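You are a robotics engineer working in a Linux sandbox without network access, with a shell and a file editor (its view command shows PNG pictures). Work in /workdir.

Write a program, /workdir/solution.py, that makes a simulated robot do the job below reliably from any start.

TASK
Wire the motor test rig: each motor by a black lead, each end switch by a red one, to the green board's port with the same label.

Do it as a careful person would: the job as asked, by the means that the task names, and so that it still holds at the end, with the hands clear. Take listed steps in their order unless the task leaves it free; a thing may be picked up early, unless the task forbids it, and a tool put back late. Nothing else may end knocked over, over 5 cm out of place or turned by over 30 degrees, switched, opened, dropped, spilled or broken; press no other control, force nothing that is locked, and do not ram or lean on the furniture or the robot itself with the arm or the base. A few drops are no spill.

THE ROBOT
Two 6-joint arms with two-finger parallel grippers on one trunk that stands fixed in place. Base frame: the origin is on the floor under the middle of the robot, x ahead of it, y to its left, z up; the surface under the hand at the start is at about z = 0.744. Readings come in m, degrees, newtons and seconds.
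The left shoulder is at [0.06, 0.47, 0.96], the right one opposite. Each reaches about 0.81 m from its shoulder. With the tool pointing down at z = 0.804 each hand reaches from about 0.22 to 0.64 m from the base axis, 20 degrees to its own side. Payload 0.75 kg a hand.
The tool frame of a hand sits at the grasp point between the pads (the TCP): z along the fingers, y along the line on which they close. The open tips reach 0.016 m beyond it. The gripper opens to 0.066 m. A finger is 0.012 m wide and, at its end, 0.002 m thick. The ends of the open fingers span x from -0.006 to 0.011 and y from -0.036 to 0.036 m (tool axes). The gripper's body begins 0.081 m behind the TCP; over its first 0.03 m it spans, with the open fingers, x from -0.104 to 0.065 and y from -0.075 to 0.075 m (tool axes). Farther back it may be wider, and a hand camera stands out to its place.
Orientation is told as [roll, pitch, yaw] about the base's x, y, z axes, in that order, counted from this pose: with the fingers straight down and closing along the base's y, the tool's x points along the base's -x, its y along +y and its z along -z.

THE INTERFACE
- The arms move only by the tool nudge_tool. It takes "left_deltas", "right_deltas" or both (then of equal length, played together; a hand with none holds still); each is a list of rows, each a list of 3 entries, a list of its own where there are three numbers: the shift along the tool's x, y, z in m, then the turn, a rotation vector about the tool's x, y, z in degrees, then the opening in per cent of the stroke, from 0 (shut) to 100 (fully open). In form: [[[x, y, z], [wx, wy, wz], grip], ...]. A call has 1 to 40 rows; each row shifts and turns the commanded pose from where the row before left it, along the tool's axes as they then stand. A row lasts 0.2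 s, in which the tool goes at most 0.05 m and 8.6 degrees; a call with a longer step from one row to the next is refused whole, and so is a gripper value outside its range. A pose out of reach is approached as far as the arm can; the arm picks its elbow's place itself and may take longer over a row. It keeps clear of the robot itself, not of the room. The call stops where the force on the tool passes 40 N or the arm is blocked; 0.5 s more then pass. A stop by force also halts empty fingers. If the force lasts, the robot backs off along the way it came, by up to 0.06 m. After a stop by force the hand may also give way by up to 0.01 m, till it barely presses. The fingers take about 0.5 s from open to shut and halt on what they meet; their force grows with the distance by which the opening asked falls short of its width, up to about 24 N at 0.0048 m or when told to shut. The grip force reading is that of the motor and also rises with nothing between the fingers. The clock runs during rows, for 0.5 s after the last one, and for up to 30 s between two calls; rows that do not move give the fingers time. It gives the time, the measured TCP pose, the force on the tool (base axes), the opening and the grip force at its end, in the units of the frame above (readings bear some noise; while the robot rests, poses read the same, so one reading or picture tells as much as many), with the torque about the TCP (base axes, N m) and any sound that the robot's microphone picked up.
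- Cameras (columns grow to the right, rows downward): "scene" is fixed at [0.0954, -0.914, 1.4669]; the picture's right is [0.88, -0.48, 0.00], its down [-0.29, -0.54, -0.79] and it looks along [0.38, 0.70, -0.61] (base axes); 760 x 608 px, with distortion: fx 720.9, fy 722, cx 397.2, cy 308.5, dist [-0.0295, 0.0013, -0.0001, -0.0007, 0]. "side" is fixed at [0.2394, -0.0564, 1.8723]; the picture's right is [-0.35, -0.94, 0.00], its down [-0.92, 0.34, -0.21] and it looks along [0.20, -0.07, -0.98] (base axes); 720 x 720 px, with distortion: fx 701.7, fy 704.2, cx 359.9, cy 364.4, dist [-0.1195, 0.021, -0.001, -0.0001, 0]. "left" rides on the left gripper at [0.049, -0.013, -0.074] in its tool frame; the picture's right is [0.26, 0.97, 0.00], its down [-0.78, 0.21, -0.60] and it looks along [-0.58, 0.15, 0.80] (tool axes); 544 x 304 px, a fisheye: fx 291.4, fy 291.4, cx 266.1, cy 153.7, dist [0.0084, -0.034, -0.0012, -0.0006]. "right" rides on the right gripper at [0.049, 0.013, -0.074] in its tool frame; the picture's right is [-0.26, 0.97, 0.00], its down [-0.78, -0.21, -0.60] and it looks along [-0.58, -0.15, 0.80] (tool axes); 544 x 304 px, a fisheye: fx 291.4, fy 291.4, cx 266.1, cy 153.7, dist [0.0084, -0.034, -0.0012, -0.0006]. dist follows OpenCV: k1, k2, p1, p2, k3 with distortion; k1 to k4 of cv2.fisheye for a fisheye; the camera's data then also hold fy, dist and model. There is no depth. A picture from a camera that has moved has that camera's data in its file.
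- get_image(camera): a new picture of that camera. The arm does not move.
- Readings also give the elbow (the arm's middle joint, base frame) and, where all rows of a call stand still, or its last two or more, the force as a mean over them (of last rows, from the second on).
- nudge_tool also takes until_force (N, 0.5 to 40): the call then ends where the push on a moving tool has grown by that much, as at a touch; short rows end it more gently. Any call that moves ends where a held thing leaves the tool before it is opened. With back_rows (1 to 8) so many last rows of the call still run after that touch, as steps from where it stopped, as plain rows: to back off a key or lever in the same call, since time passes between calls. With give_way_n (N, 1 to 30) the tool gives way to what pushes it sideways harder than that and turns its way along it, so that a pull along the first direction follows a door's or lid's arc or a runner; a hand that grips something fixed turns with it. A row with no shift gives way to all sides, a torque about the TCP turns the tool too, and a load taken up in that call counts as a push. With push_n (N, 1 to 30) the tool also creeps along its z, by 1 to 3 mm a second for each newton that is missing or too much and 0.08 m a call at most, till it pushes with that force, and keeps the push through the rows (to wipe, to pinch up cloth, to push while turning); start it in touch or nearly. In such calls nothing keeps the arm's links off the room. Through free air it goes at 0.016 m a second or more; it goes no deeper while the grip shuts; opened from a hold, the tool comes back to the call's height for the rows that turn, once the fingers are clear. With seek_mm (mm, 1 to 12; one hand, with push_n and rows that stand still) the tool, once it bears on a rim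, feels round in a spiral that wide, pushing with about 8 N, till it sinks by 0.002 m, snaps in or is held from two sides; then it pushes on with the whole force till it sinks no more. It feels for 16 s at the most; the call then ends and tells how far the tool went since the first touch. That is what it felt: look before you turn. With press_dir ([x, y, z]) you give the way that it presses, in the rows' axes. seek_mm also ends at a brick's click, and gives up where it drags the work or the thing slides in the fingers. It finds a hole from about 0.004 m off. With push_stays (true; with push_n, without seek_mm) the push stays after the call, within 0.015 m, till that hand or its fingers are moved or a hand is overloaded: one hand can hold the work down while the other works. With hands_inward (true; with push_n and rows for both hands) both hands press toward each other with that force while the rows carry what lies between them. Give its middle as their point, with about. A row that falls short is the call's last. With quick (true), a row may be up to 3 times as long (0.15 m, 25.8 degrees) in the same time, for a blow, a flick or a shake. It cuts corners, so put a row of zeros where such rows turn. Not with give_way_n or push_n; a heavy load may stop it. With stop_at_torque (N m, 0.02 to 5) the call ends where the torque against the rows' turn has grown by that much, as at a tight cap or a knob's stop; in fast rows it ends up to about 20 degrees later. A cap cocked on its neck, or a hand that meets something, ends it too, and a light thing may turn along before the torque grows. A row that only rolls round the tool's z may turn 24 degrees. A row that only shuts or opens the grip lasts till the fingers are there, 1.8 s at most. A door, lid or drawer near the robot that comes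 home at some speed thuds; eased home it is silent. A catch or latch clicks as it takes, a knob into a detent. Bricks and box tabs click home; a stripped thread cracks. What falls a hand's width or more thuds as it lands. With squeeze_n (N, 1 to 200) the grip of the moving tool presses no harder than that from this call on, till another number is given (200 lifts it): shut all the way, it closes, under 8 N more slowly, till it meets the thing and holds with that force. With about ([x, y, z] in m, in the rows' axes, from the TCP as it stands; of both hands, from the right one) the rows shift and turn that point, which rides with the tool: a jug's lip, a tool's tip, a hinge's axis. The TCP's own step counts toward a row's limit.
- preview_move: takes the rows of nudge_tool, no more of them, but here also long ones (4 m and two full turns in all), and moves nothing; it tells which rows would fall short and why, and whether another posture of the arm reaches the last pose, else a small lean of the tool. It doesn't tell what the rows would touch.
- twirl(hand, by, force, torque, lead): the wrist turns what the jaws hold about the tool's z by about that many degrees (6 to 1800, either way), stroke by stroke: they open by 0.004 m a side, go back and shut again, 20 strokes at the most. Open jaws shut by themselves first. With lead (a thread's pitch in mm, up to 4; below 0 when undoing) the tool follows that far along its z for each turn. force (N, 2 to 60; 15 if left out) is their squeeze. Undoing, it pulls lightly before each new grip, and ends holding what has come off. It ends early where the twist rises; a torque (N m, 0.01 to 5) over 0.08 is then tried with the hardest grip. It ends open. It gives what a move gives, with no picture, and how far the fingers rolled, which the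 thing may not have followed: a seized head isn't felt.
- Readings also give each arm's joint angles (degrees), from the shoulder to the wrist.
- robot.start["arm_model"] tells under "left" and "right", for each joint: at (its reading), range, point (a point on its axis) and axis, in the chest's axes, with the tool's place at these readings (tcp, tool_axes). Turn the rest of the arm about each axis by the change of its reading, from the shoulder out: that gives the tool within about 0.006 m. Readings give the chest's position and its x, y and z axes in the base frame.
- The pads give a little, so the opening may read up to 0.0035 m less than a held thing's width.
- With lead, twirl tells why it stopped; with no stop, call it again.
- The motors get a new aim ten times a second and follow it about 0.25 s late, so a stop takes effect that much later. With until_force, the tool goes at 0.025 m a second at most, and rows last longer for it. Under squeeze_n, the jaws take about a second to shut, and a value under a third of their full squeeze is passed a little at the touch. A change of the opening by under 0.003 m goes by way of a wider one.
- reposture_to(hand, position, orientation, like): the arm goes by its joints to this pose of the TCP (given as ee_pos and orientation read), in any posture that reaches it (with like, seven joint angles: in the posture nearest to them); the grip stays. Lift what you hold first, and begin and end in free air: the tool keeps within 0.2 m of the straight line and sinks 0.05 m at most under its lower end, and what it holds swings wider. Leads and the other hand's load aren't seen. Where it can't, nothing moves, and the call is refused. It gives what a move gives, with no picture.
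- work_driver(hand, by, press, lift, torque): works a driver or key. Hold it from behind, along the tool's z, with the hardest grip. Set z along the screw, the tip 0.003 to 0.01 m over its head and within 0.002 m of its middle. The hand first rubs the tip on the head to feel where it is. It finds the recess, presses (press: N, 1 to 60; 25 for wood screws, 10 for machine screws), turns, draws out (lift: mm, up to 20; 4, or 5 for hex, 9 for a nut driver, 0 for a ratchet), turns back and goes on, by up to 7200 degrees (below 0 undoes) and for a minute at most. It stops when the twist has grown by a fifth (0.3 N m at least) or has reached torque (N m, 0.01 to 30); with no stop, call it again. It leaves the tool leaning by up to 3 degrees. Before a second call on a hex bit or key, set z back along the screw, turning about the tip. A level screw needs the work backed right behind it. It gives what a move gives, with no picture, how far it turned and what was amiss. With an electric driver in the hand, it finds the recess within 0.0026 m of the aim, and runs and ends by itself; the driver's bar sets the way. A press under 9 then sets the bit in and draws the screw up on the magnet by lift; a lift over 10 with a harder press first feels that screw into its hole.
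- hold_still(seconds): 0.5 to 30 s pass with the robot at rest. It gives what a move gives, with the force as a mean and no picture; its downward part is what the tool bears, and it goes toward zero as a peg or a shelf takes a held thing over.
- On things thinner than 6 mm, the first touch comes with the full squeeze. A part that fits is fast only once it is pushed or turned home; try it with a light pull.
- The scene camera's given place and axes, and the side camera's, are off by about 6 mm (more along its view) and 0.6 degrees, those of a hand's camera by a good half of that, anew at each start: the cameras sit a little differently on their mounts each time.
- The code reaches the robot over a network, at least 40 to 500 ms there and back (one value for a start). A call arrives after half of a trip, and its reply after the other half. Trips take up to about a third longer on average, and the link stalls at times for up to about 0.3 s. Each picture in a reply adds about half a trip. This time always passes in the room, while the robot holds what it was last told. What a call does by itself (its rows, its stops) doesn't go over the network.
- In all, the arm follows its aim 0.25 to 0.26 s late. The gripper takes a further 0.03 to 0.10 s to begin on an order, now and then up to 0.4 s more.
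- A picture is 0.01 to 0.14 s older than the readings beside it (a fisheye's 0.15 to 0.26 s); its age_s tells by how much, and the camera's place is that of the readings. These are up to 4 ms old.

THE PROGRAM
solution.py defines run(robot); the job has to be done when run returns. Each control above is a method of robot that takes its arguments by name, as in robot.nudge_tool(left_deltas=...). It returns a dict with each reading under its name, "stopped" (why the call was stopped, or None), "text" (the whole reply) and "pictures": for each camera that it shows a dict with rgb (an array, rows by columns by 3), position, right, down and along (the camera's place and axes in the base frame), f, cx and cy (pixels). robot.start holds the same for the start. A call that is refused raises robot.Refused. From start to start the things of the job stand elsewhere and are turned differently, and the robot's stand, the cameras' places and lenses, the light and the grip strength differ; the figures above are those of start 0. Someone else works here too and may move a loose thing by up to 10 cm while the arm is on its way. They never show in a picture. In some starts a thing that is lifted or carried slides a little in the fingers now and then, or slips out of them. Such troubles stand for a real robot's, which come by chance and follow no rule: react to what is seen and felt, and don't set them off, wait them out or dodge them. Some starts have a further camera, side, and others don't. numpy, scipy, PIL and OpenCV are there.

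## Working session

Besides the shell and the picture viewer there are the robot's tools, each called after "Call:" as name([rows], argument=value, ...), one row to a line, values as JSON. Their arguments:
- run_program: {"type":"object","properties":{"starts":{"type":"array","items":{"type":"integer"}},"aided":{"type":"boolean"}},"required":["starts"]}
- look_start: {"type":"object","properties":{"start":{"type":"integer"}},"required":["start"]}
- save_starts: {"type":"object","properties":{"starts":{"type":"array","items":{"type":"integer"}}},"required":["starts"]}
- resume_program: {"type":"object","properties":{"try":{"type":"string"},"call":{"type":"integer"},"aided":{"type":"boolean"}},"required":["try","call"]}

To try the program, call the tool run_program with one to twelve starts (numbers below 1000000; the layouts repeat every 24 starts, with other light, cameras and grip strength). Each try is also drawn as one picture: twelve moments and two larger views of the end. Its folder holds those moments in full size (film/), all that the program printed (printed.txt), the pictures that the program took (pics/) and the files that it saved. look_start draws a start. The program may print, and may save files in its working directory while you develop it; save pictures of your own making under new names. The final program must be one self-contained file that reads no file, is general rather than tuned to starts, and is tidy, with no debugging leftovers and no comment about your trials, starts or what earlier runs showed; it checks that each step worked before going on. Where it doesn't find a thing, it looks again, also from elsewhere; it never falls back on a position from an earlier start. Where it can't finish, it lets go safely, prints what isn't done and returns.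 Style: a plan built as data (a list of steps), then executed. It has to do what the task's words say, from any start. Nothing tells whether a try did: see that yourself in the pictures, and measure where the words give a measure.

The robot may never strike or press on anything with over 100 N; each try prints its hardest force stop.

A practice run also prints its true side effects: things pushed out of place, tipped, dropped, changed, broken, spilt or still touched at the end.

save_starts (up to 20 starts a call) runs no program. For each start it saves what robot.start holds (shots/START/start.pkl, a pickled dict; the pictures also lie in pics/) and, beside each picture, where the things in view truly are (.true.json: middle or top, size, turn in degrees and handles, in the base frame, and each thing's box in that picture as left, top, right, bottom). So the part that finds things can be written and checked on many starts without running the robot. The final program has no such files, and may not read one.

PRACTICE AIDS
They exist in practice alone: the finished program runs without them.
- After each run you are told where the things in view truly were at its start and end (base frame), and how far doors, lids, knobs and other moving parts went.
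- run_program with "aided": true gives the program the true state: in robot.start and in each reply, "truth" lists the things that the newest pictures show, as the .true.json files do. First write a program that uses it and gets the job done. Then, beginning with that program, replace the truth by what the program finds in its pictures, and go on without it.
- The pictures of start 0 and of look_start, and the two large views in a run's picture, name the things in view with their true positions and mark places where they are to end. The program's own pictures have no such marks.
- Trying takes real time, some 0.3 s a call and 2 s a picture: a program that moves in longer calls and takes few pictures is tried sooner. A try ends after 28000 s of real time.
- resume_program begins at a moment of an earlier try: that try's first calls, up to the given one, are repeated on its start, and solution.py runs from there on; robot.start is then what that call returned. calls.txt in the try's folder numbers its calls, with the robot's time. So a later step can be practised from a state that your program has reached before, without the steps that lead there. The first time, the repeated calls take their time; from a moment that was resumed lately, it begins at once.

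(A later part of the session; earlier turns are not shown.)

```bash
cd /workdir; cat parts/p3_arm.py parts/p4_find.py
```

```text
# ---------------------------------------------------------------- arms
SIDES = ("left", "right")
SHOULDERS = {"left": np.array([0.06, 0.47, 0.96]), "right": np.array([0.06, -0.47, 0.96])}
UPPER, FORE, HAND = 0.3059, 0.3, 0.2
FLANGE = np.array([[0, 0, 1.0], [0, 1, 0], [-1, 0, 0]])
PINCH = np.array([0.004, 0.0, 0.016])
STROKE = 0.066

def joints_of(side, pose):
    w = pose.p - HAND * pose.R[:, 2] - SHOULDERS[side]
    d, azimuth = np.linalg.norm(w), np.degrees(np.arctan2(w[1], w[0]))
    rise = np.degrees(np.arcsin(w[2] / d))
    upper = rise + np.degrees(np.arccos(np.clip((UPPER ** 2 + d * d - FORE ** 2) / (2 * UPPER * d), -1, 1)))
    fore = rise - np.degrees(np.arccos(np.clip((FORE ** 2 + d * d - UPPER ** 2) / (2 * FORE * d), -1, 1)))
    M = (about(2, azimuth) @ about(1, -fore)).T @ pose.R @ FLANGE.T
    wrist = np.degrees([np.arctan2(M[1, 0], -M[2, 0]), np.arccos(np.clip(M[0, 0], -1, 1)), np.arctan2(M[0, 1], M[0, 2])])
    return np.r_[azimuth, -upper, upper - fore, wrist]

def pose_of(side, q):
    A = about(2, q[0]) @ about(1, q[1])
    B = A @ about(1, q[2])
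    R = B @ about(0, q[3]) @ about(1, q[4]) @ about(0, q[5]) @ FLANGE
    return Pose(R, SHOULDERS[side] + UPPER * A[:, 0] + FORE * B[:, 0] + HAND * R[:, 2])

def stretch(side, pose):
    return float(np.linalg.norm(pose.p - HAND * pose.R[:, 2] - SHOULDERS[side]))

def yaw_of(side, pose):
    """The hand's yaw, counted along the way that the wrist's range lets it turn from 0."""
    q = joints_of(side, pose)
    rough = q[0] - q[5] - q[3] * math.cos(math.radians(q[4]))
    return rough + wrapped(math.degrees(math.atan2(-pose.R[0, 1], pose.R[1, 1])) - rough)

def within_reach(side, pose, longest=0.594):
    """Whether the arm takes this pose well inside its joints' ranges and with its wrist bent."""
    if not 0.15 < stretch(side, pose) < longest:
        return False
    q = joints_of(side, pose)
    return abs(q[3]) < 75 and 12 < q[4] < 120 and abs(q[5]) < 166

def finger_edges(opening):
    y, dark = opening / 2, -unit([1, 1, 1])
    one = np.vstack([edge((-0.0006, y, 0.016), (-0.0188, y + 0.005, -0.034), (0, -1, 0), dark, 25, 0.02),
                     edge((-0.0006, y, 0.016), (0.0089, y, 0.016), (0, -1, 0), dark, 8),
                     edge((0.0089, y + 0.0033, 0.016), (0.0169, y + 0.0204, -0.024), (0.7, 0.7, 0), dark, 25, 0.02)])
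    return np.vstack([one, one * ([1, -1, 1] * 3 + [1, 1, 1])])

FINGER_PARTS = [np.array(part) / 1000 for part in (
    [(-0.6, 0, 16), (8.9, 0, 16), (8.9, 3.3, 16), (-0.6, 3.3, 16), (-24, 6.5, -48), (22, 6.5, -48), (22, 30, -48), (-24, 30, -48)],
    [(x, y, z) for x, z in ((22, -40), (29, -46), (30, -56), (10, -62)) for y in (5, 33)],
    [(x, y, z) for x in (-30, 20) for y in (7, 45) for z in (-55, -62)])]


class Calibration:
    """A Kalman filter over the rig's place and the errors of both arms, fed by pictures of the rig.

    Each arm has six joint offsets, a tilt and a shift of its base, and a turn of its hand."""
    ARM = np.r_[0.7, 0.8, 0.8, 2.2, 2.2, 2.5, 0.7, 0.7, 0.002, 0.002, 0.002, 0.3, 0.3, 0.3]
    SLOTS = {"left": slice(3, 17), "right": slice(17, 31)}

    def __init__(self, x, y, yaw):
        self.scale = np.r_[0.012, 0.012, 1.0, self.ARM, self.ARM]
        self.x, self.P = np.r_[x, y, yaw, np.zeros(28)], np.diag(self.scale ** 2)

    def rig(self, x=None):
        x = self.x if x is None else x
        return Pose(about(2, x[2]), (x[0], x[1], TABLE_Z))

    def errors(self, side, x):
        e = x[self.SLOTS[side]]
        base = Pose().turned(about(0, e[6]) @ about(1, e[7]), SHOULDERS[side]).shifted(e[8:11])
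        return base, e[:6], Pose().turned(turn(np.radians(e[11:])), PINCH)

    def true(self, side, read, x=None):
        base, offsets, hand = self.errors(side, self.x if x is None else x)
        return base @ pose_of(side, joints_of(side, read) + offsets) @ hand

    def joints(self, side, true):
        base, offsets, hand = self.errors(side, self.x)
        return joints_of(side, base.inv @ true @ hand.inv) - offsets

    def observe(self, side, read, view, learn=True):
        """Fits the rig in a hand's picture; gives the fit, or None where the rig isn't made out."""
        rig, centre, J = self.rig(), view.tool(PINCH), np.zeros((6, len(self.x)))
        for i in np.r_[0:3, self.SLOTS[side]]:
            x = self.x + 0.01 * self.scale[i] * np.eye(len(self.x))[i]
            change = view.tool @ self.true(side, read, x).inv @ self.rig(x) @ rig.inv
            J[:, i] = np.r_[change(centre) - centre, rotvec(change.R)] / (0.01 * self.scale[i])
        S = J @ self.P @ J.T + spread(0.0008, 0.25)
        unsure = np.sqrt(np.trace(S[:3, :3])) > 0.005
        guesses = [np.zeros(6)] + (list(np.random.default_rng(0).normal(size=(12, 6)) @ np.linalg.cholesky(S).T) if unsure else [])
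        best = None
        for guess in guesses:
            fit = Fit([view], rig_model, rig, S, (20, 14, 10, 8, 5, 3, 2, 2) if unsure else (8, 6, 4, 3, 2, 2), centre, guess)
            best = fit if best is None or fit.count > best.count else best
            if best.share > 0.85:
                break
        if best.share < 0.55 or best.count < (150 if unsure else 25) or best.strain > 60:
            return None
        if learn:
            gain = self.P @ J.T @ np.linalg.inv(S)
            self.x, self.P = self.x + gain @ best.moved, self.P - gain @ (S - best.covariance) @ gain.T
        return best


class Arm:
    """One arm with its camera. Poses are true ones; only aim and read are in the motors' terms."""
    SLACK = np.array([[0.25, -0.35, -0.1, 0.05, 0.15, 0.15], [-0.2, -1.1, -0.7, -0.3, -0.15, -0.15]])

    def __init__(self, robot, side, calibration):
        self.robot, self.side, self.calibration, self.heard = robot, side, calibration, ""
        self.note(robot.start)
        self.aim, self.adrift, self.grip, self.slack = self.read, True, 100.0, self.SLACK.copy()
        s = 1 if side == "right" else -1
        u, _, v = np.linalg.svd(np.array([[-0.2553 * s, -0.777, -0.5755], [0.9669, -0.205 * s, -0.152 * s], [0, -0.595, 0.8036]]))
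        self.told_mount = self.mount = Pose(u @ v, (0.049, 0.013 * s, -0.074))

    def note(self, reply):
        self.reply, self.heard = reply, self.heard + str(reply.get("heard") or "")
        R = Rotation.from_euler("xyz", reply[self.side + "_orientation"], degrees=True).as_matrix() @ DOWN
        self.read = Pose(R, reply[self.side + "_ee_pos"])
        self.opening, self.force = reply[self.side + "_opening"], np.array(reply[self.side + "_wrist_force"])

    @property
    def pose(self):
        return self.calibration.true(self.side, self.read)

    @property
    def goal(self):
        return self.calibration.true(self.side, self.aim)

    def look(self, learn=True):
        """A picture, placed by the rig where that shows."""
        view = View(self.robot.get_image(camera=self.side)["pictures"][self.side])
        self.read = view.pose @ self.told_mount.inv
        view.pose, view.fingers = self.mount, np.zeros(view.blocked.shape, np.uint8)
        for s in (1, -1):
            for part in FINGER_PARTS:
                P = (part + [0, self.opening / 2, 0]) * [1, s, 1]
                P = np.vstack([(P[:, None] * k + P * (1 - k)).reshape(-1, 3) for k in (0.25, 0.5)])
                cv2.fillConvexPoly(view.fingers, cv2.convexHull(np.round(view.project(P)).astype(np.int32)), 1)
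        view.blocked = np.maximum(view.rim, cv2.dilate(view.fingers, np.ones((5, 5))))
        view.tool = self.pose
        view.pose = view.tool @ self.mount
        view.rig = self.calibration.observe(self.side, self.read, view, learn)
        if view.rig:
            view.tool = self.calibration.rig() @ view.rig.pose.inv @ view.tool
            view.pose = view.tool @ self.mount
        return view

    def find_mount(self, picture):
        """Finds the camera's place on the hand from the open fingers."""
        view, edges = View(picture), finger_edges(self.opening)
        view.pose = self.told_mount
        fit = Fit([view], lambda eye: edges, Pose(), spread(0.003, 0.25), (20, 20, 14, 10, 8, 5, 3, 2, 2), view.pose.p)
        if fit.share > 0.75:
            self.mount = fit.pose.inv @ view.pose
        return fit

    def send(self, rows, **options):
        for i in range(0, len(rows), 40):
            self.note(self.robot.nudge_tool(**{self.side + "_deltas": rows[i:i + 40]}, **options))
            if self.reply["stopped"]:
                self.aim, self.adrift = self.read, True
                return False
        if "push_n" in options:
            self.aim, self.adrift = self.read, True
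        return True

    def anchor(self):
        """After a push or a stop the motors' aim is unknown: sets it anew, in free air."""
        if self.adrift:
            aim = pose_of(self.side, joints_of(self.side, self.read) + self.SLACK.mean(0))
            self.note(self.robot.reposture_to(
                hand=self.side, position=aim.p.tolist(), like=self.reply[self.side + "_joint angles"],
                orientation=Rotation.from_matrix(aim.R @ DOWN).as_euler("xyz", degrees=True).tolist()))
            self.aim, self.adrift = aim, False

    def between(self, a, b, count):
        """Poses from a to b along a straight line, the wrist rolling within its range."""
        shares = np.arange(1, count + 1) / count
        poses = [Pose(a.R @ turn(s * rotvec(a.R.T @ b.R)), a.p + s * (b.p - a.p)) for s in shares]
        first, last = joints_of(self.side, a)[5], joints_of(self.side, b)[5]
        if abs(last - first) > 60:
            swing = unit(cross(a.R[:, 2], b.R[:, 2])) * np.radians(angle(a.R[:, 2], b.R[:, 2]))
            for i, s in enumerate(shares):
                pose = Pose(turn(s * swing) @ a.R, poses[i].p)
                poses[i] = Pose(pose.R @ about(2, first + s * (last - first) - joints_of(self.side, pose)[5]), pose.p)
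        return poses

    def rows(self, aims, step, sweep):
        rows = []
        for aim in aims:
            count = max(1, int(np.ceil(np.linalg.norm(aim.p - self.aim.p) / step)))
            while True:
                poses = [self.aim] + self.between(self.aim, aim, count)
                steps = [a.inv @ b for a, b in zip(poses, poses[1:])]
                widest = max(np.degrees(np.linalg.norm(rotvec(s.R))) for s in steps)
                if widest <= sweep or count > 120:
                    break
                count = max(count + 1, int(count * widest / sweep))
            rows += [[s.p.tolist(), np.degrees(rotvec(s.R)).tolist(), self.grip] for s in steps]
            self.aim = aim
        return rows

    def drive(self, aims, step=0.04, sweep=8.0, rest=0, gap=None, **options):
        if gap is not None:
            self.grip = float(np.clip(100 * gap / STROKE, 0, 100))
        return self.send(self.rows(aims, step, sweep) + [[[0, 0, 0], [0, 0, 0], self.grip]] * rest, **options)

    def go(self, *goals, **options):
        lead = self.SLACK.mean(0)
        return self.drive([pose_of(self.side, self.calibration.joints(self.side, goal) + lead) for goal in goals], **options)

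    def shift(self, *shifts, **options):
        """Moves the aim by these steps in the base's axes."""
        return self.drive([self.aim.shifted(s) for s in np.cumsum(shifts, 0)], **options)

    def settle(self, goal, within=0.0015, tries=4, point=PINCH):
        """Brings the hand to the goal, aiming each joint past it by its friction."""
        want = self.calibration.joints(self.side, goal)
        for _ in range(tries):
            now = joints_of(self.side, self.read)
            way = np.where(np.abs(want - now) > 0.09, np.sign(want - now), 0)
            aim = np.where(way == 0, now + self.slack.mean(0), want + np.where(way > 0, *self.slack))
            if not self.drive([pose_of(self.side, aim)], step=0.012, sweep=4, rest=1):
                return False
            reached = joints_of(self.side, self.read)
            stuck = (reached - now) * way < 0.05
            for row, sign in enumerate((1, -1)):
                self.slack[row] += (way == sign) * np.where(stuck, 0.25 * sign, 0.7 * (aim - reached - self.slack[row]))
            self.slack = np.clip(self.slack, self.SLACK - [[0.5], [1.2]], self.SLACK + [[1.0], [0.5]])
            if np.all(np.abs(self.pose(point) - goal(point)) < within):
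                break
        return True
# ---------------------------------------------------------------- finding things
def plane_grid(x0, x1, y0, y1, z, step):
    x, y = np.meshgrid(np.arange(x0, x1, step), np.arange(y0, y1, step), indexing="ij")
    return np.stack([x, y, np.full_like(x, z)], -1)


def locate_rig(views):
    """Seeks a wooden plank with a green middle on the table; gives x, y, yaw and a score."""
    step, half = 0.004, np.array([0.2, 0.4])
    grid = plane_grid(-0.05, 0.9, -1.1, 1.1, TABLE_Z + 0.012, step)
    maps, weight = np.zeros(grid.shape[:2] + (2,), np.float32), np.ones(grid.shape[:2], np.float32)
    for view in views:
        u = view.project(grid)
        r, g, b = np.moveaxis(view.sample(u), -1, 0)
        total = r + g + b + 10
        wood = np.clip(((r - b) / total - 0.13) / 0.05, -1, 1)
        green = np.clip(((g - np.maximum(r, b)) / total - 0.05) / 0.04, -1, 1)
        seen = view.shows(u) & ((total > 170) | (green > 0.5))
        maps += np.stack([wood, green], -1) * seen[..., None]
        weight += seen
    maps /= weight[..., None]
    best = (0, 0, 0, -1)
    for yaw in np.arange(-30, 30.1, 1.5):
        x, y, _ = np.moveaxis(np.abs(plane_grid(-half[0], half[0], -half[1], half[1], 0, step) @ about(2, yaw)), -1, 0)
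        within = lambda a, b: ((x < a) & (y < b)).astype(np.float32)
        board, plank = within(0.067, 0.095), within(0.08, 0.33)
        template = np.stack([2 * plank - within(0.11, 0.36) - 2 * board, 2 * board - within(0.09, 0.125)], -1)
        scores = cv2.matchTemplate(maps, template, cv2.TM_CCORR) / np.abs(template).sum()
        i, j = np.unravel_index(scores.argmax(), scores.shape)
        if scores[i, j] > best[3]:
            best = (*(grid[i, j, :2] + half), yaw, scores[i, j])
    return best


def label_hue(views, rig, label):
    """The hue of a label, as a point on the unit circle."""
    x, y, z, a, b = label
    points, total = plane_grid(x - 0.35 * a, x + 0.35 * a, y - 0.42 * b, y + 0.42 * b, z, 0.001).reshape(-1, 3), 0
    for view in views:
        u = view.project(rig(points))
        colours = view.sample(u)[view.shows(u) & unhidden(points + 0.001 * UP, rig.inv(view.pose.p))]
        total += np.sum(colours @ np.exp(2j * np.pi * np.arange(3) / 3))
    return total / (abs(total) + 1e-9)


def match_labels(views, rig):
    """The pairs of a part's port and the board's port whose labels agree; None where they aren't made out."""
    hues, links = np.array([label_hue(views, rig, label) for label in LABELS]), []
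    for wide in (False, True):
        ports = np.flatnonzero(WIDE == wide).tolist()
        board, parts = ports[:len(ports) // 2], ports[len(ports) // 2:]
        order = min(itertools.permutations(board), key=lambda order: np.abs(hues[parts] - hues[list(order)]).sum())
        links += zip(parts, order)
    return links if all(abs(hues[a]) > 0.5 and abs(hues[a] - hues[b]) < 0.4 for a, b in links) else None



def slot_lightness(view, rig, port):
    """How light a port's slot looks beside its rim, about 1 with a plug in it; None where the view doesn't tell."""
    half = 0.0057 if WIDE[port] else 0.0037
    slot = rig(PORTS[port] + plane_grid(-0.002, 0.0021, -half, half, 0, 0.001).reshape(-1, 3))
    rim = rig(PORTS[port] + [(x, y, 0) for x in (-0.0065, 0.0065) for y in np.linspace(-0.006, 0.006, 7)])
    if angle(view.pose.p - slot[0], UP) > 39 or not view.shows(view.project(np.vstack([slot, rim]))).all():
        return None
    slot, rim = (np.percentile(view.sample(view.project(points)).min(-1), (25, 75)) for points in (slot, rim))
    return slot[1] / rim[1] if rim[0] > 0.7 * rim[1] or slot[1] > 0.8 * rim[1] else None
```

```bash
cd /workdir; cat parts/p5_leads.py parts/p6_room.py
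```

```text
def find_wall(views, rig):
    """How far beyond the rig's middle the table ends at the wall."""
    grid = plane_grid(0.12, 0.5, -0.45, 0.45, 0, 0.002)[:, ::5]
    steps = []
    for view in views:
        u = view.project(rig(grid))
        colour = np.where(view.shows(u)[..., None], np.log(view.sample(u) + 10), np.nan)
        hue = colour - colour.mean(-1, keepdims=True)
        steps.append(hue[6:] - hue[:-6])
    steps = np.concatenate(steps, 1)
    seen = np.isfinite(steps[..., 0])
    size = np.array([np.linalg.norm(np.median(s[ok], 0)) if ok.sum() > 20 else 0 for s, ok in zip(steps, seen)])
    size = np.convolve(size, np.ones(5) / 5, "same")
    return float(grid[size.argmax() + 3, 0, 0])


def cover_rig(view, rig, filled):
    """Marks where the picture shows the rig's parts and the plugs that are in their ports."""
    cover = np.zeros(view.blocked.shape, np.uint8)
    for x, y, z, a, b in list(SOLIDS[2:]) + [(*PORTS[i, :2], PORTS[i, 2] + BODY, 0.013, 0.019) for i in filled]:
        corners = [(x + i * a / 2, y + j * b / 2, h) for i in (-1, 1) for j in (-1, 1) for h in (PLANK_Z, z)]
        cv2.fillConvexPoly(cover, cv2.convexHull(np.round(view.project(rig(corners))).astype(np.int32)), 1)
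    return cv2.dilate(cover, np.ones((3, 3))).astype(np.float32)


class Plug:
    """A loose plug, with its lead's line and the plug at the other end where these are known."""
    def __init__(self, pose, shape, score=0.0):
        self.pose, self.shape, self.score, self.wide = pose, shape, score, shape.wide
        self.mate, self.lead, self.buried = None, np.zeros((0, 3)), 0.0

    @property
    def middle(self):
        return self.pose([0, 0, -BODY / 2])

    @property
    def root(self):
        return self.pose([0, 0, -BODY])


def finely(line, step=0.001):
    """Points at even steps along a line."""
    run = np.r_[0, np.cumsum(np.linalg.norm(np.diff(line, axis=0), axis=1))]
    return np.column_stack([np.interp(np.arange(0, run[-1], step), run, axis) for axis in line.T])


def break_in(view, lead, point):
    """How much a lead's look changes near a point: little where it lies on top, much where it is crossed."""
    line = finely(lead, 0.0005) * [1, 1, 0] + point[2] * UP
    at = np.linalg.norm(line - point, axis=1).argmin()
    part = np.arange(max(at - 56, 3), min(at + 57, len(line) - 3))
    s = (part - at) / 56
    smooth = np.polynomial.polynomial.polyval(s, np.polynomial.polynomial.polyfit(s, line[part], 2)).T
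    sideways, offsets = cross(unit(np.gradient(smooth, axis=0)), UP), np.arange(-40, 41) * 0.00025
    u = view.project(smooth[:, None] + offsets[:, None] * sideways[:, None])
    strip, shown = np.log(view.sample(u) + 10), view.shows(u[:, 40])
    if shown.mean() < 0.7:
        return np.nan
    band = np.clip((np.abs(np.arange(-11, 12)) - 7.0) / 1.5, -0.6, 1)
    likeness = cv2.filter2D(strip[..., 1], -1, (band - band.mean())[None])
    bends = np.array(list(itertools.product(range(-12, 13), range(-12, 13, 2), range(-8, 9, 2))))
    courses = np.round(40 + bends @ [s ** 0, s, s * s]).astype(int)
    rows = np.arange(len(s))
    course = courses[(likeness[rows, courses].mean(1) - 0.002 * np.abs(bends).sum(1)).argmax()]
    colour = cv2.blur(cv2.blur(strip, (5, 1))[rows, course], (1, 3))[shown]
    change = (colour - np.median(colour[np.abs(s[shown]) > 0.4], 0))[np.abs(s[shown]) < 0.5]
    return float(np.max(np.abs(change[:, 0] - change[:, 1]) + np.maximum(-change.mean(1), 0), initial=0))


class Survey:
    """The loose plugs and their leads, as some pictures of the table show them."""
    STEP, LENGTH = 0.008, {True: 0.336, False: 0.306}

    def __init__(self, views, rig, wall, filled):
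        self.views, self.rig, self.wall, self.plugs = views, rig, wall, []
        for view in views:
            view.cover = cover_rig(view, rig, filled)
            red, green = view.img[..., 0], view.img[..., 1]
            around = cv2.morphologyEx(green, cv2.MORPH_CLOSE, cv2.getStructuringElement(cv2.MORPH_ELLIPSE, (11, 11)))
            dark, ruddy = (around - green) / (around + 20), np.clip(((red - green) / (red + green + 10) - 0.1) / 0.08, 0, 1)
            view.leads = {True: dark * (1 - ruddy), False: dark * ruddy}
        points, white = self.whiteness()
        tried = np.zeros((0, 3))
        for _ in range(2):
            soft = cv2.GaussianBlur(white, (0, 0), 2.0)
            peaks = (soft > 0.13) & (soft == cv2.dilate(soft, np.ones((7, 7))))
            spots = points[peaks][np.argsort(-soft[peaks] * np.where(rig.inv(points[peaks])[:, 0] < 0.02, 0.5, 1))]
            spots = [spot for spot in spots if np.linalg.norm(tried - spot, axis=1).min(initial=1) > 0.003][:24]
            tried = np.vstack([tried] + spots)
            for plug in sorted(filter(None, map(self.plug_at, spots)), key=lambda plug: -plug.score):
                if plug.score > 0.64 and all(np.linalg.norm(plug.middle - other.middle) > 0.0115 for other in self.plugs):
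                    self.plugs.append(plug)
                    _, y, z = np.moveaxis(plug.pose.inv(points), -1, 0)
                    white[(np.abs(y) < plug.shape.width / 2 + 0.003) & (z > -BODY - 0.003) & (z < NOSE + 0.003)] = 0

    def whiteness(self):
        """A map of the table that shows where something solid is lighter than its ground."""
        grid = plane_grid(-0.14, self.wall - 0.005, -0.7, 0.7, 0.008, 0.002)
        grid[..., 2] += np.minimum(floor_height(grid), PLANK_Z)
        points, white = self.rig(grid), np.zeros(grid.shape[:2], np.float32)
        for view in self.views:
            u = view.project(points)
            shown = view.shows(u) & (np.linalg.norm(points - view.pose.p, axis=-1) < 0.6)
            if shown.any():
                light = view.sample(u).min(-1)
                ground = cv2.medianBlur(np.where(shown, light, np.median(light[shown])).astype(np.uint8), 35)
                ratio = np.clip(light / (ground + 1.0) - 1, 0, 0.6) * shown * (view.sample(u, view.cover) < 0.5)
                white = np.maximum(white, cv2.morphologyEx(ratio.astype(np.float32), cv2.MORPH_OPEN, cv2.getStructuringElement(cv2.MORPH_ELLIPSE, (5, 5))))
        return points, white

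    def lead_sign(self, points, wide):
        """From -1 where the pictures show no lead of that colour at the points to 1 where they do."""
        total, count = np.zeros(len(points)), np.zeros(len(points))
        for view in self.views:
            if view.shows(view.project(points[::max(len(points) // 60, 1)])).any():
                u, away = view.project(points), points - view.pose.p
                weight = view.shows(u) * (view.sample(u, view.cover) < 0.5) / np.einsum("ij,ij->i", away, away) ** 2
                total += weight * np.clip(view.sample(u, view.leads[wide]) / 0.2 - 1, -1, 1)
                count += weight
        return total / (count + 1)

    def best_views(self, point):
        star = np.array([(1, 0, 0), (-1, 0, 0), (0, 1, 0), (0, -1, 0), (0, 0, 0)])
        shares = [view.shows(view.project(point + 0.014 * star)).mean() - np.linalg.norm(point - view.pose.p) for view in self.views]
        return [self.views[i] for i in np.argsort(shares)[::-1][:2] if shares[i] > max(shares) - 0.15]

    def plug_at(self, spot):
        """The plug that explains a white spot best, or None."""
        views = self.best_views(spot)
        light = views[0].sample(views[0].project(spot + plane_grid(-0.002, 0.0021, -0.002, 0.0021, 0, 0.001))).min(-1)
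        if np.percentile(light, 10) < 0.65 * light.max():
            return None
        spot = np.r_[spot[:2], TABLE_Z + min(floor_height(self.rig.inv(spot)), BOARD_Z)]
        headings, guesses = np.radians(np.arange(0, 360, 10)), []
        tails = spot + 0.005 * UP - np.arange(0.015, 0.034, 0.002)[:, None] * np.array([lying(h)[:, 2] for h in headings])[:, None]
        shifts = plane_grid(-0.006, 0.0061, -0.006, 0.0061, 0, 0.0015).reshape(-1, 3)
        for wide in (True, False):
            signs = self.lead_sign(tails.reshape(-1, 3), wide).reshape(len(headings), -1).mean(1)
            leads = [i for i in np.argsort(-signs) if signs[i] > -0.6 and signs[i] >= max(signs[i - 1], signs[(i + 1) % 36])]
            for i, off, on_edge in itertools.product(leads[:4], (-0.3, 0, 0.3), {False, wide}):
                shape, R = SHAPES[wide, on_edge], lying(headings[i] + off)
                pose = Pose(R, spot + R @ [shape.thick / 2, 0, 0.008])
                scores = np.mean([edge_scores(view, shape, pose, shifts) for view in views], 0)
                guesses.append((scores.max(), shape, pose.shifted(shifts[scores.argmax()])))
        plugs = []
        for _, shape, pose in sorted(guesses, key=lambda guess: -guess[0])[:4]:
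            fit = Fit(views, shape, pose, spread([0.001, 0.002, 0.002], [10, 3, 3], pose.R), (3, 2, 2), pose([0, 0, -0.008]))
            stubs = [fit.pose([(-0.1 * s, bend * s, -BODY - s) for s in np.arange(0.004, 0.021, 0.002)]) for bend in np.arange(-0.3, 0.31, 0.1)]
            stub = self.lead_sign(np.vstack(stubs), shape.wide).reshape(len(stubs), -1).mean(1).max()
            top = np.median(views[0].sample(views[0].project(fit.pose(shape.top))), 0)
            plugs.append(Plug(fit.pose, shape, fit.score + 0.08 * stub - 0.03 * shape.on_edge - 2 * max(0.78 - top.min() / top.max(), 0)))
        return max(plugs, key=lambda plug: plug.score, default=None)

    def trace(self, plug, port=None):
        """Follows a plug's lead over its length, towards a port if one is given; gives ways and their scores."""
        length = self.LENGTH[plug.wide] - (self.STEP if port is None else 0.045)
        count = int(round(length / self.STEP))
        step, to_rig = length / count, self.rig.inv
        ways, heads, scores = to_rig(plug.root)[None, None], -(to_rig.R @ plug.pose.R[:, 2])[None], np.zeros(1)
        bends = np.array([(a, b) for a in (-0.36, -0.2, -0.08, 0, 0.08, 0.2, 0.36) for b in (-0.25, 0, 0.25)])
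        for left in step * np.arange(count)[::-1]:
            sides = unit(cross(heads, UP) + 1e-6)
            turned = unit(heads[:, None] + bends[:, :1] * sides[:, None] + bends[:, 1:] * cross(sides, heads)[:, None]).reshape(-1, 3)
            parent = np.repeat(np.arange(len(heads)), len(bends))
            last = ways[parent, -1]
            points = last + step * turned
            floor = np.minimum(floor_height(points), np.minimum(last[:, 2] + 0.002, BOARD_Z)) + LEAD_RADIUS
            points[:, 2] = np.maximum(points[:, 2], floor)
            turned = unit(points - last)
            aloft = np.minimum((points[:, 2] - floor) / 0.015, 1) * (0.5 if port is None or left > 0.22 else 0.05)
            gained = scores[parent] - aloft - 5 * np.sum((turned - heads[parent]) ** 2, 1)
            short = np.zeros(len(points))
            if port is not None:
                short = np.maximum(np.linalg.norm(points - PORTS[port] - (BODY + 0.035) * UP, axis=1) - 0.9 * left - 0.015, 0) / 0.003
            order = np.argsort(short - gained)
            _, first = np.unique(np.round(points[order] / [0.0015, 0.0015, 0.003]) @ [1, 1e3, 1e6], return_index=True)
            keep = order[first]
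            probes = self.rig(np.vstack([points[keep], (points[keep] + last[keep]) / 2]))
            gained[keep] += self.lead_sign(probes, plug.wide).reshape(2, -1).mean(0)
            keep = keep[np.argsort((short - gained)[keep])[:200]]
            ways, heads, scores = np.concatenate([ways[parent[keep]], points[keep, None]], 1), turned[keep], gained[keep]
        return self.rig(ways), heads @ self.rig.R.T, scores - short[keep]

    def pair(self, wide, port=None, bystanders=()):
        """Pairs the plugs of one kind by their leads. With a port, gives the plug that hangs on it, or None.

        A plug that lies where one of another lead lay before is believed only if its lead shows well."""
        plugs = [plug for plug in self.plugs if plug.wide == wide]
        links, alone, ways = np.full((len(plugs),) * 2, -99.0), np.zeros(len(plugs)), {}
        for i, plug in enumerate(plugs):
            lines, heads, scores = self.trace(plug)
            alone[i], plug.lead = max(scores.max() / 2 - 6, 0), lines[scores.argmax()]
            for j, other in enumerate(plugs):
                miss = other.pose.inv(lines[:, -1]) + [0, 0, BODY + self.STEP]
                closed = scores - np.linalg.norm(miss / [0.004, 0.002, 0.003], axis=1) - 10 * (1 - heads @ other.pose.R[:, 2])
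                links[i, j], ways[i, j] = closed.max(), lines[closed.argmax()]
        both = 0.75 * np.maximum(links, links.T) + 0.25 * np.minimum(links, links.T)

        @functools.cache
        def match(rest):
            if not rest:
                return 0.0, []
            i, options = rest[0], []
            for j in rest:
                score, pairs = match(tuple(k for k in rest if k not in (i, j)))
                options.append((score + alone[i], pairs) if i == j else (score + both[i, j], pairs + [(i, j)]))
            return max(options)

        everyone, ranked = list(range(len(plugs))), []
        for i, plug in enumerate(plugs if port is not None else ()):
            if np.linalg.norm(plug.root - self.rig(PORTS[port])) < self.LENGTH[wide] + 0.02:
                lines, _, scores = self.trace(plug, port)
                doubt = 12 * any(np.linalg.norm(plug.middle - spot) < 0.008 for spot in bystanders)
                own = max(scores.max() / 2, alone[i]) - doubt
                ranked.append((own + match(tuple(k for k in everyone if k != i))[0] - match(tuple(everyone))[0], i, lines[scores.argmax()]))
        self.ranked = [(score, plugs[i]) for score, i, _ in sorted(ranked, key=lambda entry: -entry[0])]
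        score, found, line = max(ranked, key=lambda entry: entry[0], default=(-99, None, None))
        if score > -7:
            plugs[found].lead = line
            everyone.remove(found)
        for pair in match(tuple(everyone))[1]:
            for i, j in (pair, pair[::-1]):
                plugs[i].mate, plugs[i].lead = plugs[j], ways[i, j] if links[i, j] >= links[j, i] else ways[j, i][::-1]
        return plugs[found] if score > -7 else None

    def leads(self):
        """One plug of each lead."""
        return [plug for i, plug in enumerate(self.plugs) if plug.mate not in self.plugs[:i]]

    def crossings(self):
        """Where two leads meet: the point and a plug of each."""
        for a, b in itertools.combinations(self.leads(), 2):
            A, B = finely(a.lead), finely(b.lead)
            gaps = np.linalg.norm(A[:, None, :2] - B[:, :2], axis=2).min(1)
            while gaps.min() < 0.002:
                point = np.r_[A[gaps.argmin(), :2], TABLE_Z + 0.005]
                gaps[np.linalg.norm((A - point)[:, :2], axis=1) < 0.06] = 1
                yield point, a, b

    def bury(self, plug, depth):
        for end in filter(None, (plug, plug.mate)):
            end.buried += depth

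    def bury_under_plugs(self):
        """Marks the leads on which another lead's plug lies."""
        for lead, plug in itertools.product(self.leads(), self.plugs):
            if plug not in (lead, lead.mate):
                _, y, z = plug.pose.inv(finely(lead.lead)).T
                self.bury(lead, 0.4 * np.any((np.abs(y) < plug.shape.width / 2 - 0.002) & (z > -BODY) & (z < 0.003)))

    def lead_points(self, x0, x1):
        """Points on any lead, wired or loose, that lies low between these x of the rig."""
        points = self.rig(plane_grid(x0, x1, -0.33, 0.33, 0.004, 0.002).reshape(-1, 3))
        return points[np.maximum(self.lead_sign(points, True), self.lead_sign(points, False)) > 0.3]
# ---------------------------------------------------------------- room for the hands
HAND_BOXES = [(-0.104, -0.03, 0.033, -0.16, -0.081), (-0.035, 0.03, 0.075, -0.111, -0.081),
              (0.03, 0.068, 0.026, -0.111, -0.06), (-0.04, 0.04, 0.04, -0.24, -0.111)]
HAND_POINTS = np.array([(x, y, z) for x0, x1, half, z0, z1 in HAND_BOXES for z in (z0, z1)
                        for x in np.linspace(x0, x1, 5) for y in np.linspace(-half, half, int(half / 0.009) + 1)])
FINGER_POINTS = np.vstack([FINGER_PARTS[0][:4] * (1 - s) + FINGER_PARTS[0][4:] * s for s in (0, 0.05, 0.1, 0.17, 0.25, 0.35, 0.5, 0.7, 1)]
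                          + FINGER_PARTS[1:])
PLATFORM_X, PLATFORM_Z = 0.175, 0.83


def finger_points(gap):
    one = FINGER_POINTS + [0, gap / 2, 0]
    return np.vstack([one, one * [1, -1, 1]])


def spans(link, y, margin):
    """Whether the lead between these two ports passes that y of the rig."""
    ys = PORTS[list(link), 1]
    return (y > ys.min() - margin) & (y < ys.max() + margin)


class Grasp:
    """A way to take a plug. A straight one holds it fit for plugging in; any other serves to move it."""
    def __init__(self, lean, twist, roll, spare, straight, back_to_front=False):
        self.twist, self.spare, self.straight = twist, spare, straight
        self.R = lying(0).T @ about(0, roll) @ tool(twist + (0 if back_to_front else 180), lean)
        self.pinch = np.array([-0.0015, 0, -0.0158 if straight else -0.0105])
        self.cost = abs(roll) / 8 + (0.014 - spare) * 150 + (abs(lean + 28) / 8 + abs(twist) / 7 if straight else abs(lean) / 40 + abs(twist) / 20)

    def pose(self, plug):
        return plug.pose @ Pose(self.R, self.pinch - self.R @ PINCH)

    def gap(self, plug):
        return SHAPES[plug.wide, False].width + self.spare + 0.02 * abs(math.sin(math.radians(self.twist)))


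STRAIGHT_GRASPS = sorted((Grasp(lean, twist, roll, spare, True) for lean in (-34, -31, -28, -25, -22) for twist in (-10, 0, 10)
                          for roll in (-12, -6, 0, 6, 12) for spare in (0.014, 0.008)), key=lambda grasp: grasp.cost)
PLAIN_GRASPS = [Grasp(lean, twist, 0, 0.014, True) for lean, twist in ((-28, 0), (-22, 10), (-22, -10))]
MOVING_GRASPS = sorted((Grasp(lean, twist, roll, spare, False, back) for lean in (-33, -20, 0, 20, 36) for twist in (-48, -35, -20, 0, 20, 35, 48)
                        for roll in (-14, 0, 14) for spare in (0.014, 0.008) for back in (False, True)), key=lambda grasp: grasp.cost)


class Room:
    """What the hands must keep clear of: the wall, the rig with its wiring, and the loose leads."""
    CELL, CORNER = 0.002, np.array([-0.16, -0.44])

    def __init__(self, rig, wall, filled=(), arches=(), plugs=(), by_edge=np.zeros((0, 3))):
        self.rig, self.wall, self.plugs, self.by_edge = rig, wall, plugs, by_edge
        grid = plane_grid(self.CORNER[0], -self.CORNER[0], self.CORNER[1], -self.CORNER[1], 0, self.CELL)
        hard, soft = floor_height(grid).astype(np.float32), np.zeros(grid.shape[:2], np.float32)
        for port in filled:
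            x, y = np.moveaxis(np.abs(grid[..., :2] - PORTS[port, :2]), -1, 0)
            hard[(x < 0.007) & (y < 0.01)] = PORTS[port, 2] + BODY + 0.006
            soft = np.maximum(soft, ((x < 0.11) & (y < 0.14) & (grid[..., 0] > -0.07)) * np.float32(PORTS[port, 2] + 0.07))
        for link in arches:
            under = spans(link, grid[..., 1], 0.02) & (grid[..., 0] > -0.06) & (grid[..., 0] < (0.03 if WIDE[link[0]] else 0.08))
            soft = np.maximum(soft, under * np.float32(0.15 if WIDE[link[0]] else 0.115))
        grow = lambda heights, cells: cv2.dilate(heights, cv2.getStructuringElement(cv2.MORPH_ELLIPSE, (2 * cells + 1,) * 2))
        self.near, self.far = grow(hard, 1), np.maximum(grow(hard, 4), THICK)
        self.aloft = np.maximum(grow(np.maximum(hard + 0.01, soft), 9), 0.022)

    def clearance(self, points, heights):
        """The least height of the points above a map."""
        P = self.rig.inv(points)
        i, j = np.clip((P[:, :2] - self.CORNER) / self.CELL + 0.5, 0, np.array(heights.shape) - 1).astype(int).T
        return float(np.min(P[:, 2] - heights[i, j]))

    def off_wall(self, pose):
        return self.wall - self.rig.inv(pose(np.vstack([HAND_POINTS, finger_points(0.04)])))[:, 0].max()

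    def fits(self, pose):
        points = pose(HAND_POINTS)
        return (self.off_wall(pose) > 0.007 and self.clearance(points, self.far) > 0.004
                and not np.any((points[:, 0] < PLATFORM_X + 0.006) & (points[:, 2] < PLATFORM_Z + 0.006)))

    def loose_points(self, but=None):
        """Points on the tops of the loose plugs and of their leads."""
        plugs = [plug for plug in self.plugs if plug is not but]
        leads = [plug.lead for plug in plugs if but is None or plug is not but.mate]
        leads = [lead[:-1] + s * np.diff(lead, axis=0) + LEAD_RADIUS * UP for lead in leads for s in (0, 0.33, 0.67)]
        return [np.vstack([np.zeros((0, 3))] + part) for part in ([plug.pose(np.vstack([plug.shape.top, plug.shape.nose])) for plug in plugs], leads)]

    @staticmethod
    def crowding(pose, gap, loose):
        """The cost of what lies under or between the fingers."""
        cost = 0.0
        for points, price in zip(loose, (7, 4)):
            x, y, z = pose.inv(points).T
            depth = PINCH[2] - z
            outside = np.max([-depth, -0.0006 - 0.36 * depth - x, x - 0.0089 - 0.2 * depth, np.abs(y) - gap / 2 - 0.0033 - 0.43 * depth], 0)
            cost += price * np.clip(1 - outside.min(initial=1) / 0.005, 0, 1.5)
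        return cost

    def grasp_pose(self, side, plug, grasp):
        """The hand's pose for that grasp, or None where it has no room or is out of reach."""
        pose = grasp.pose(plug)
        if not within_reach(side, pose):
            return None
        lift = max(0.0005 - self.clearance(pose(finger_points(grasp.gap(plug))), self.near), 0)
        pose = pose.shifted(lift * UP)
        return pose if lift < (0.0035 if grasp.straight else 0.0055) and self.fits(pose) else None

    def best_grasp(self, sides, plug, grasps, yaw=None):
        """The cheapest of the grasps, with the hand's yaw near the given one: its cost, the side and the grasp."""
        best, loose = (np.inf, None, None), self.loose_points(plug)
        sides = [side for side in sides if np.linalg.norm(plug.middle - SHOULDERS[side]) < 0.8]
        for grasp in grasps:
            for side in sides if grasp.cost < best[0] else ():
                pose = self.grasp_pose(side, plug, grasp)
                if pose and (yaw is None or abs(yaw_of(side, pose) - yaw) < 180):
                    cost = grasp.cost + self.crowding(pose, grasp.gap(plug), loose) + 200 * max(0.015 - self.off_wall(pose), 0)
                    cost += 400 * (pose.p[2] - grasp.pose(plug).p[2]) + 30 * max(stretch(side, pose) - 0.57, 0)
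                    best = min(best, (cost, side, grasp), key=lambda option: option[0])
        return best

    def viewpoints(self, arm, point, distance):
        """Poses from which the arm's camera sees a point between its open fingers, each with its cost."""
        ray, roll = unit(np.array([-0.012, 0, 0.02]) - arm.mount.p), joints_of(arm.side, arm.read)[5]
        for yaw, lean in itertools.product(range(-180, 180, 30), (-30, -20, -10, 0, 10, 20)):
            R = tool(yaw, lean)
            pose = Pose(R, point - R @ (arm.mount.p + distance * ray))
            back = 1.2 * max(-self.clearance(pose(finger_points(STROKE)), self.aloft), 0)
            pose = pose.shifted(-back * R @ ray)
            if within_reach(arm.side, pose) and self.fits(pose) and self.off_wall(pose) > 0.02:
                yield angle(R @ ray, -UP) / 10 + abs(joints_of(arm.side, pose)[5] - roll) / 90 + back / 0.02, pose

    def way(self, arm, goal, load):
        """Poses that lead straight up, over all that stands between, and straight down to the goal."""
        start = arm.goal
        roll = abs(joints_of(arm.side, start)[5] - joints_of(arm.side, goal)[5])
        count = int(max(np.linalg.norm(goal.p - start.p) / 0.025, roll / 7.5, angle(start.R[:, 2], goal.R[:, 2]) / 7.5)) + 1
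        poses = [start] + arm.between(start, goal, count)
        points = np.vstack([HAND_POINTS, finger_points(arm.opening), load])
        for i, pose in enumerate(poses):
            margin = min(0.025, self.off_wall(start) + 0.01 * i, self.off_wall(goal) + 0.01 * (count - i))
            poses[i] = pose.shifted(self.rig.R[:, 0] * min(self.off_wall(pose) - margin, 0))
        heights = [pose.p[2] + max(-self.clearance(pose(points), self.aloft), 0) for pose in poses]
        for i, pose in enumerate(poses):
            pose = pose.shifted((max(h - 0.012 * max(abs(i - j) - 1, 0) for j, h in enumerate(heights)) - pose.p[2]) * UP)
            for _ in range(12):
                q = joints_of(arm.side, pose)
                inward = unit((SHOULDERS[arm.side] - pose.p + HAND * pose.R[:, 2]) * [1, 1, 0])
                pose = pose.shifted(max(stretch(arm.side, pose) - 0.598, 0) * inward + 0.008 * UP * (q[4] < 12 or abs(q[3]) > 75))
            poses[i] = pose
        return poses + [goal]
```

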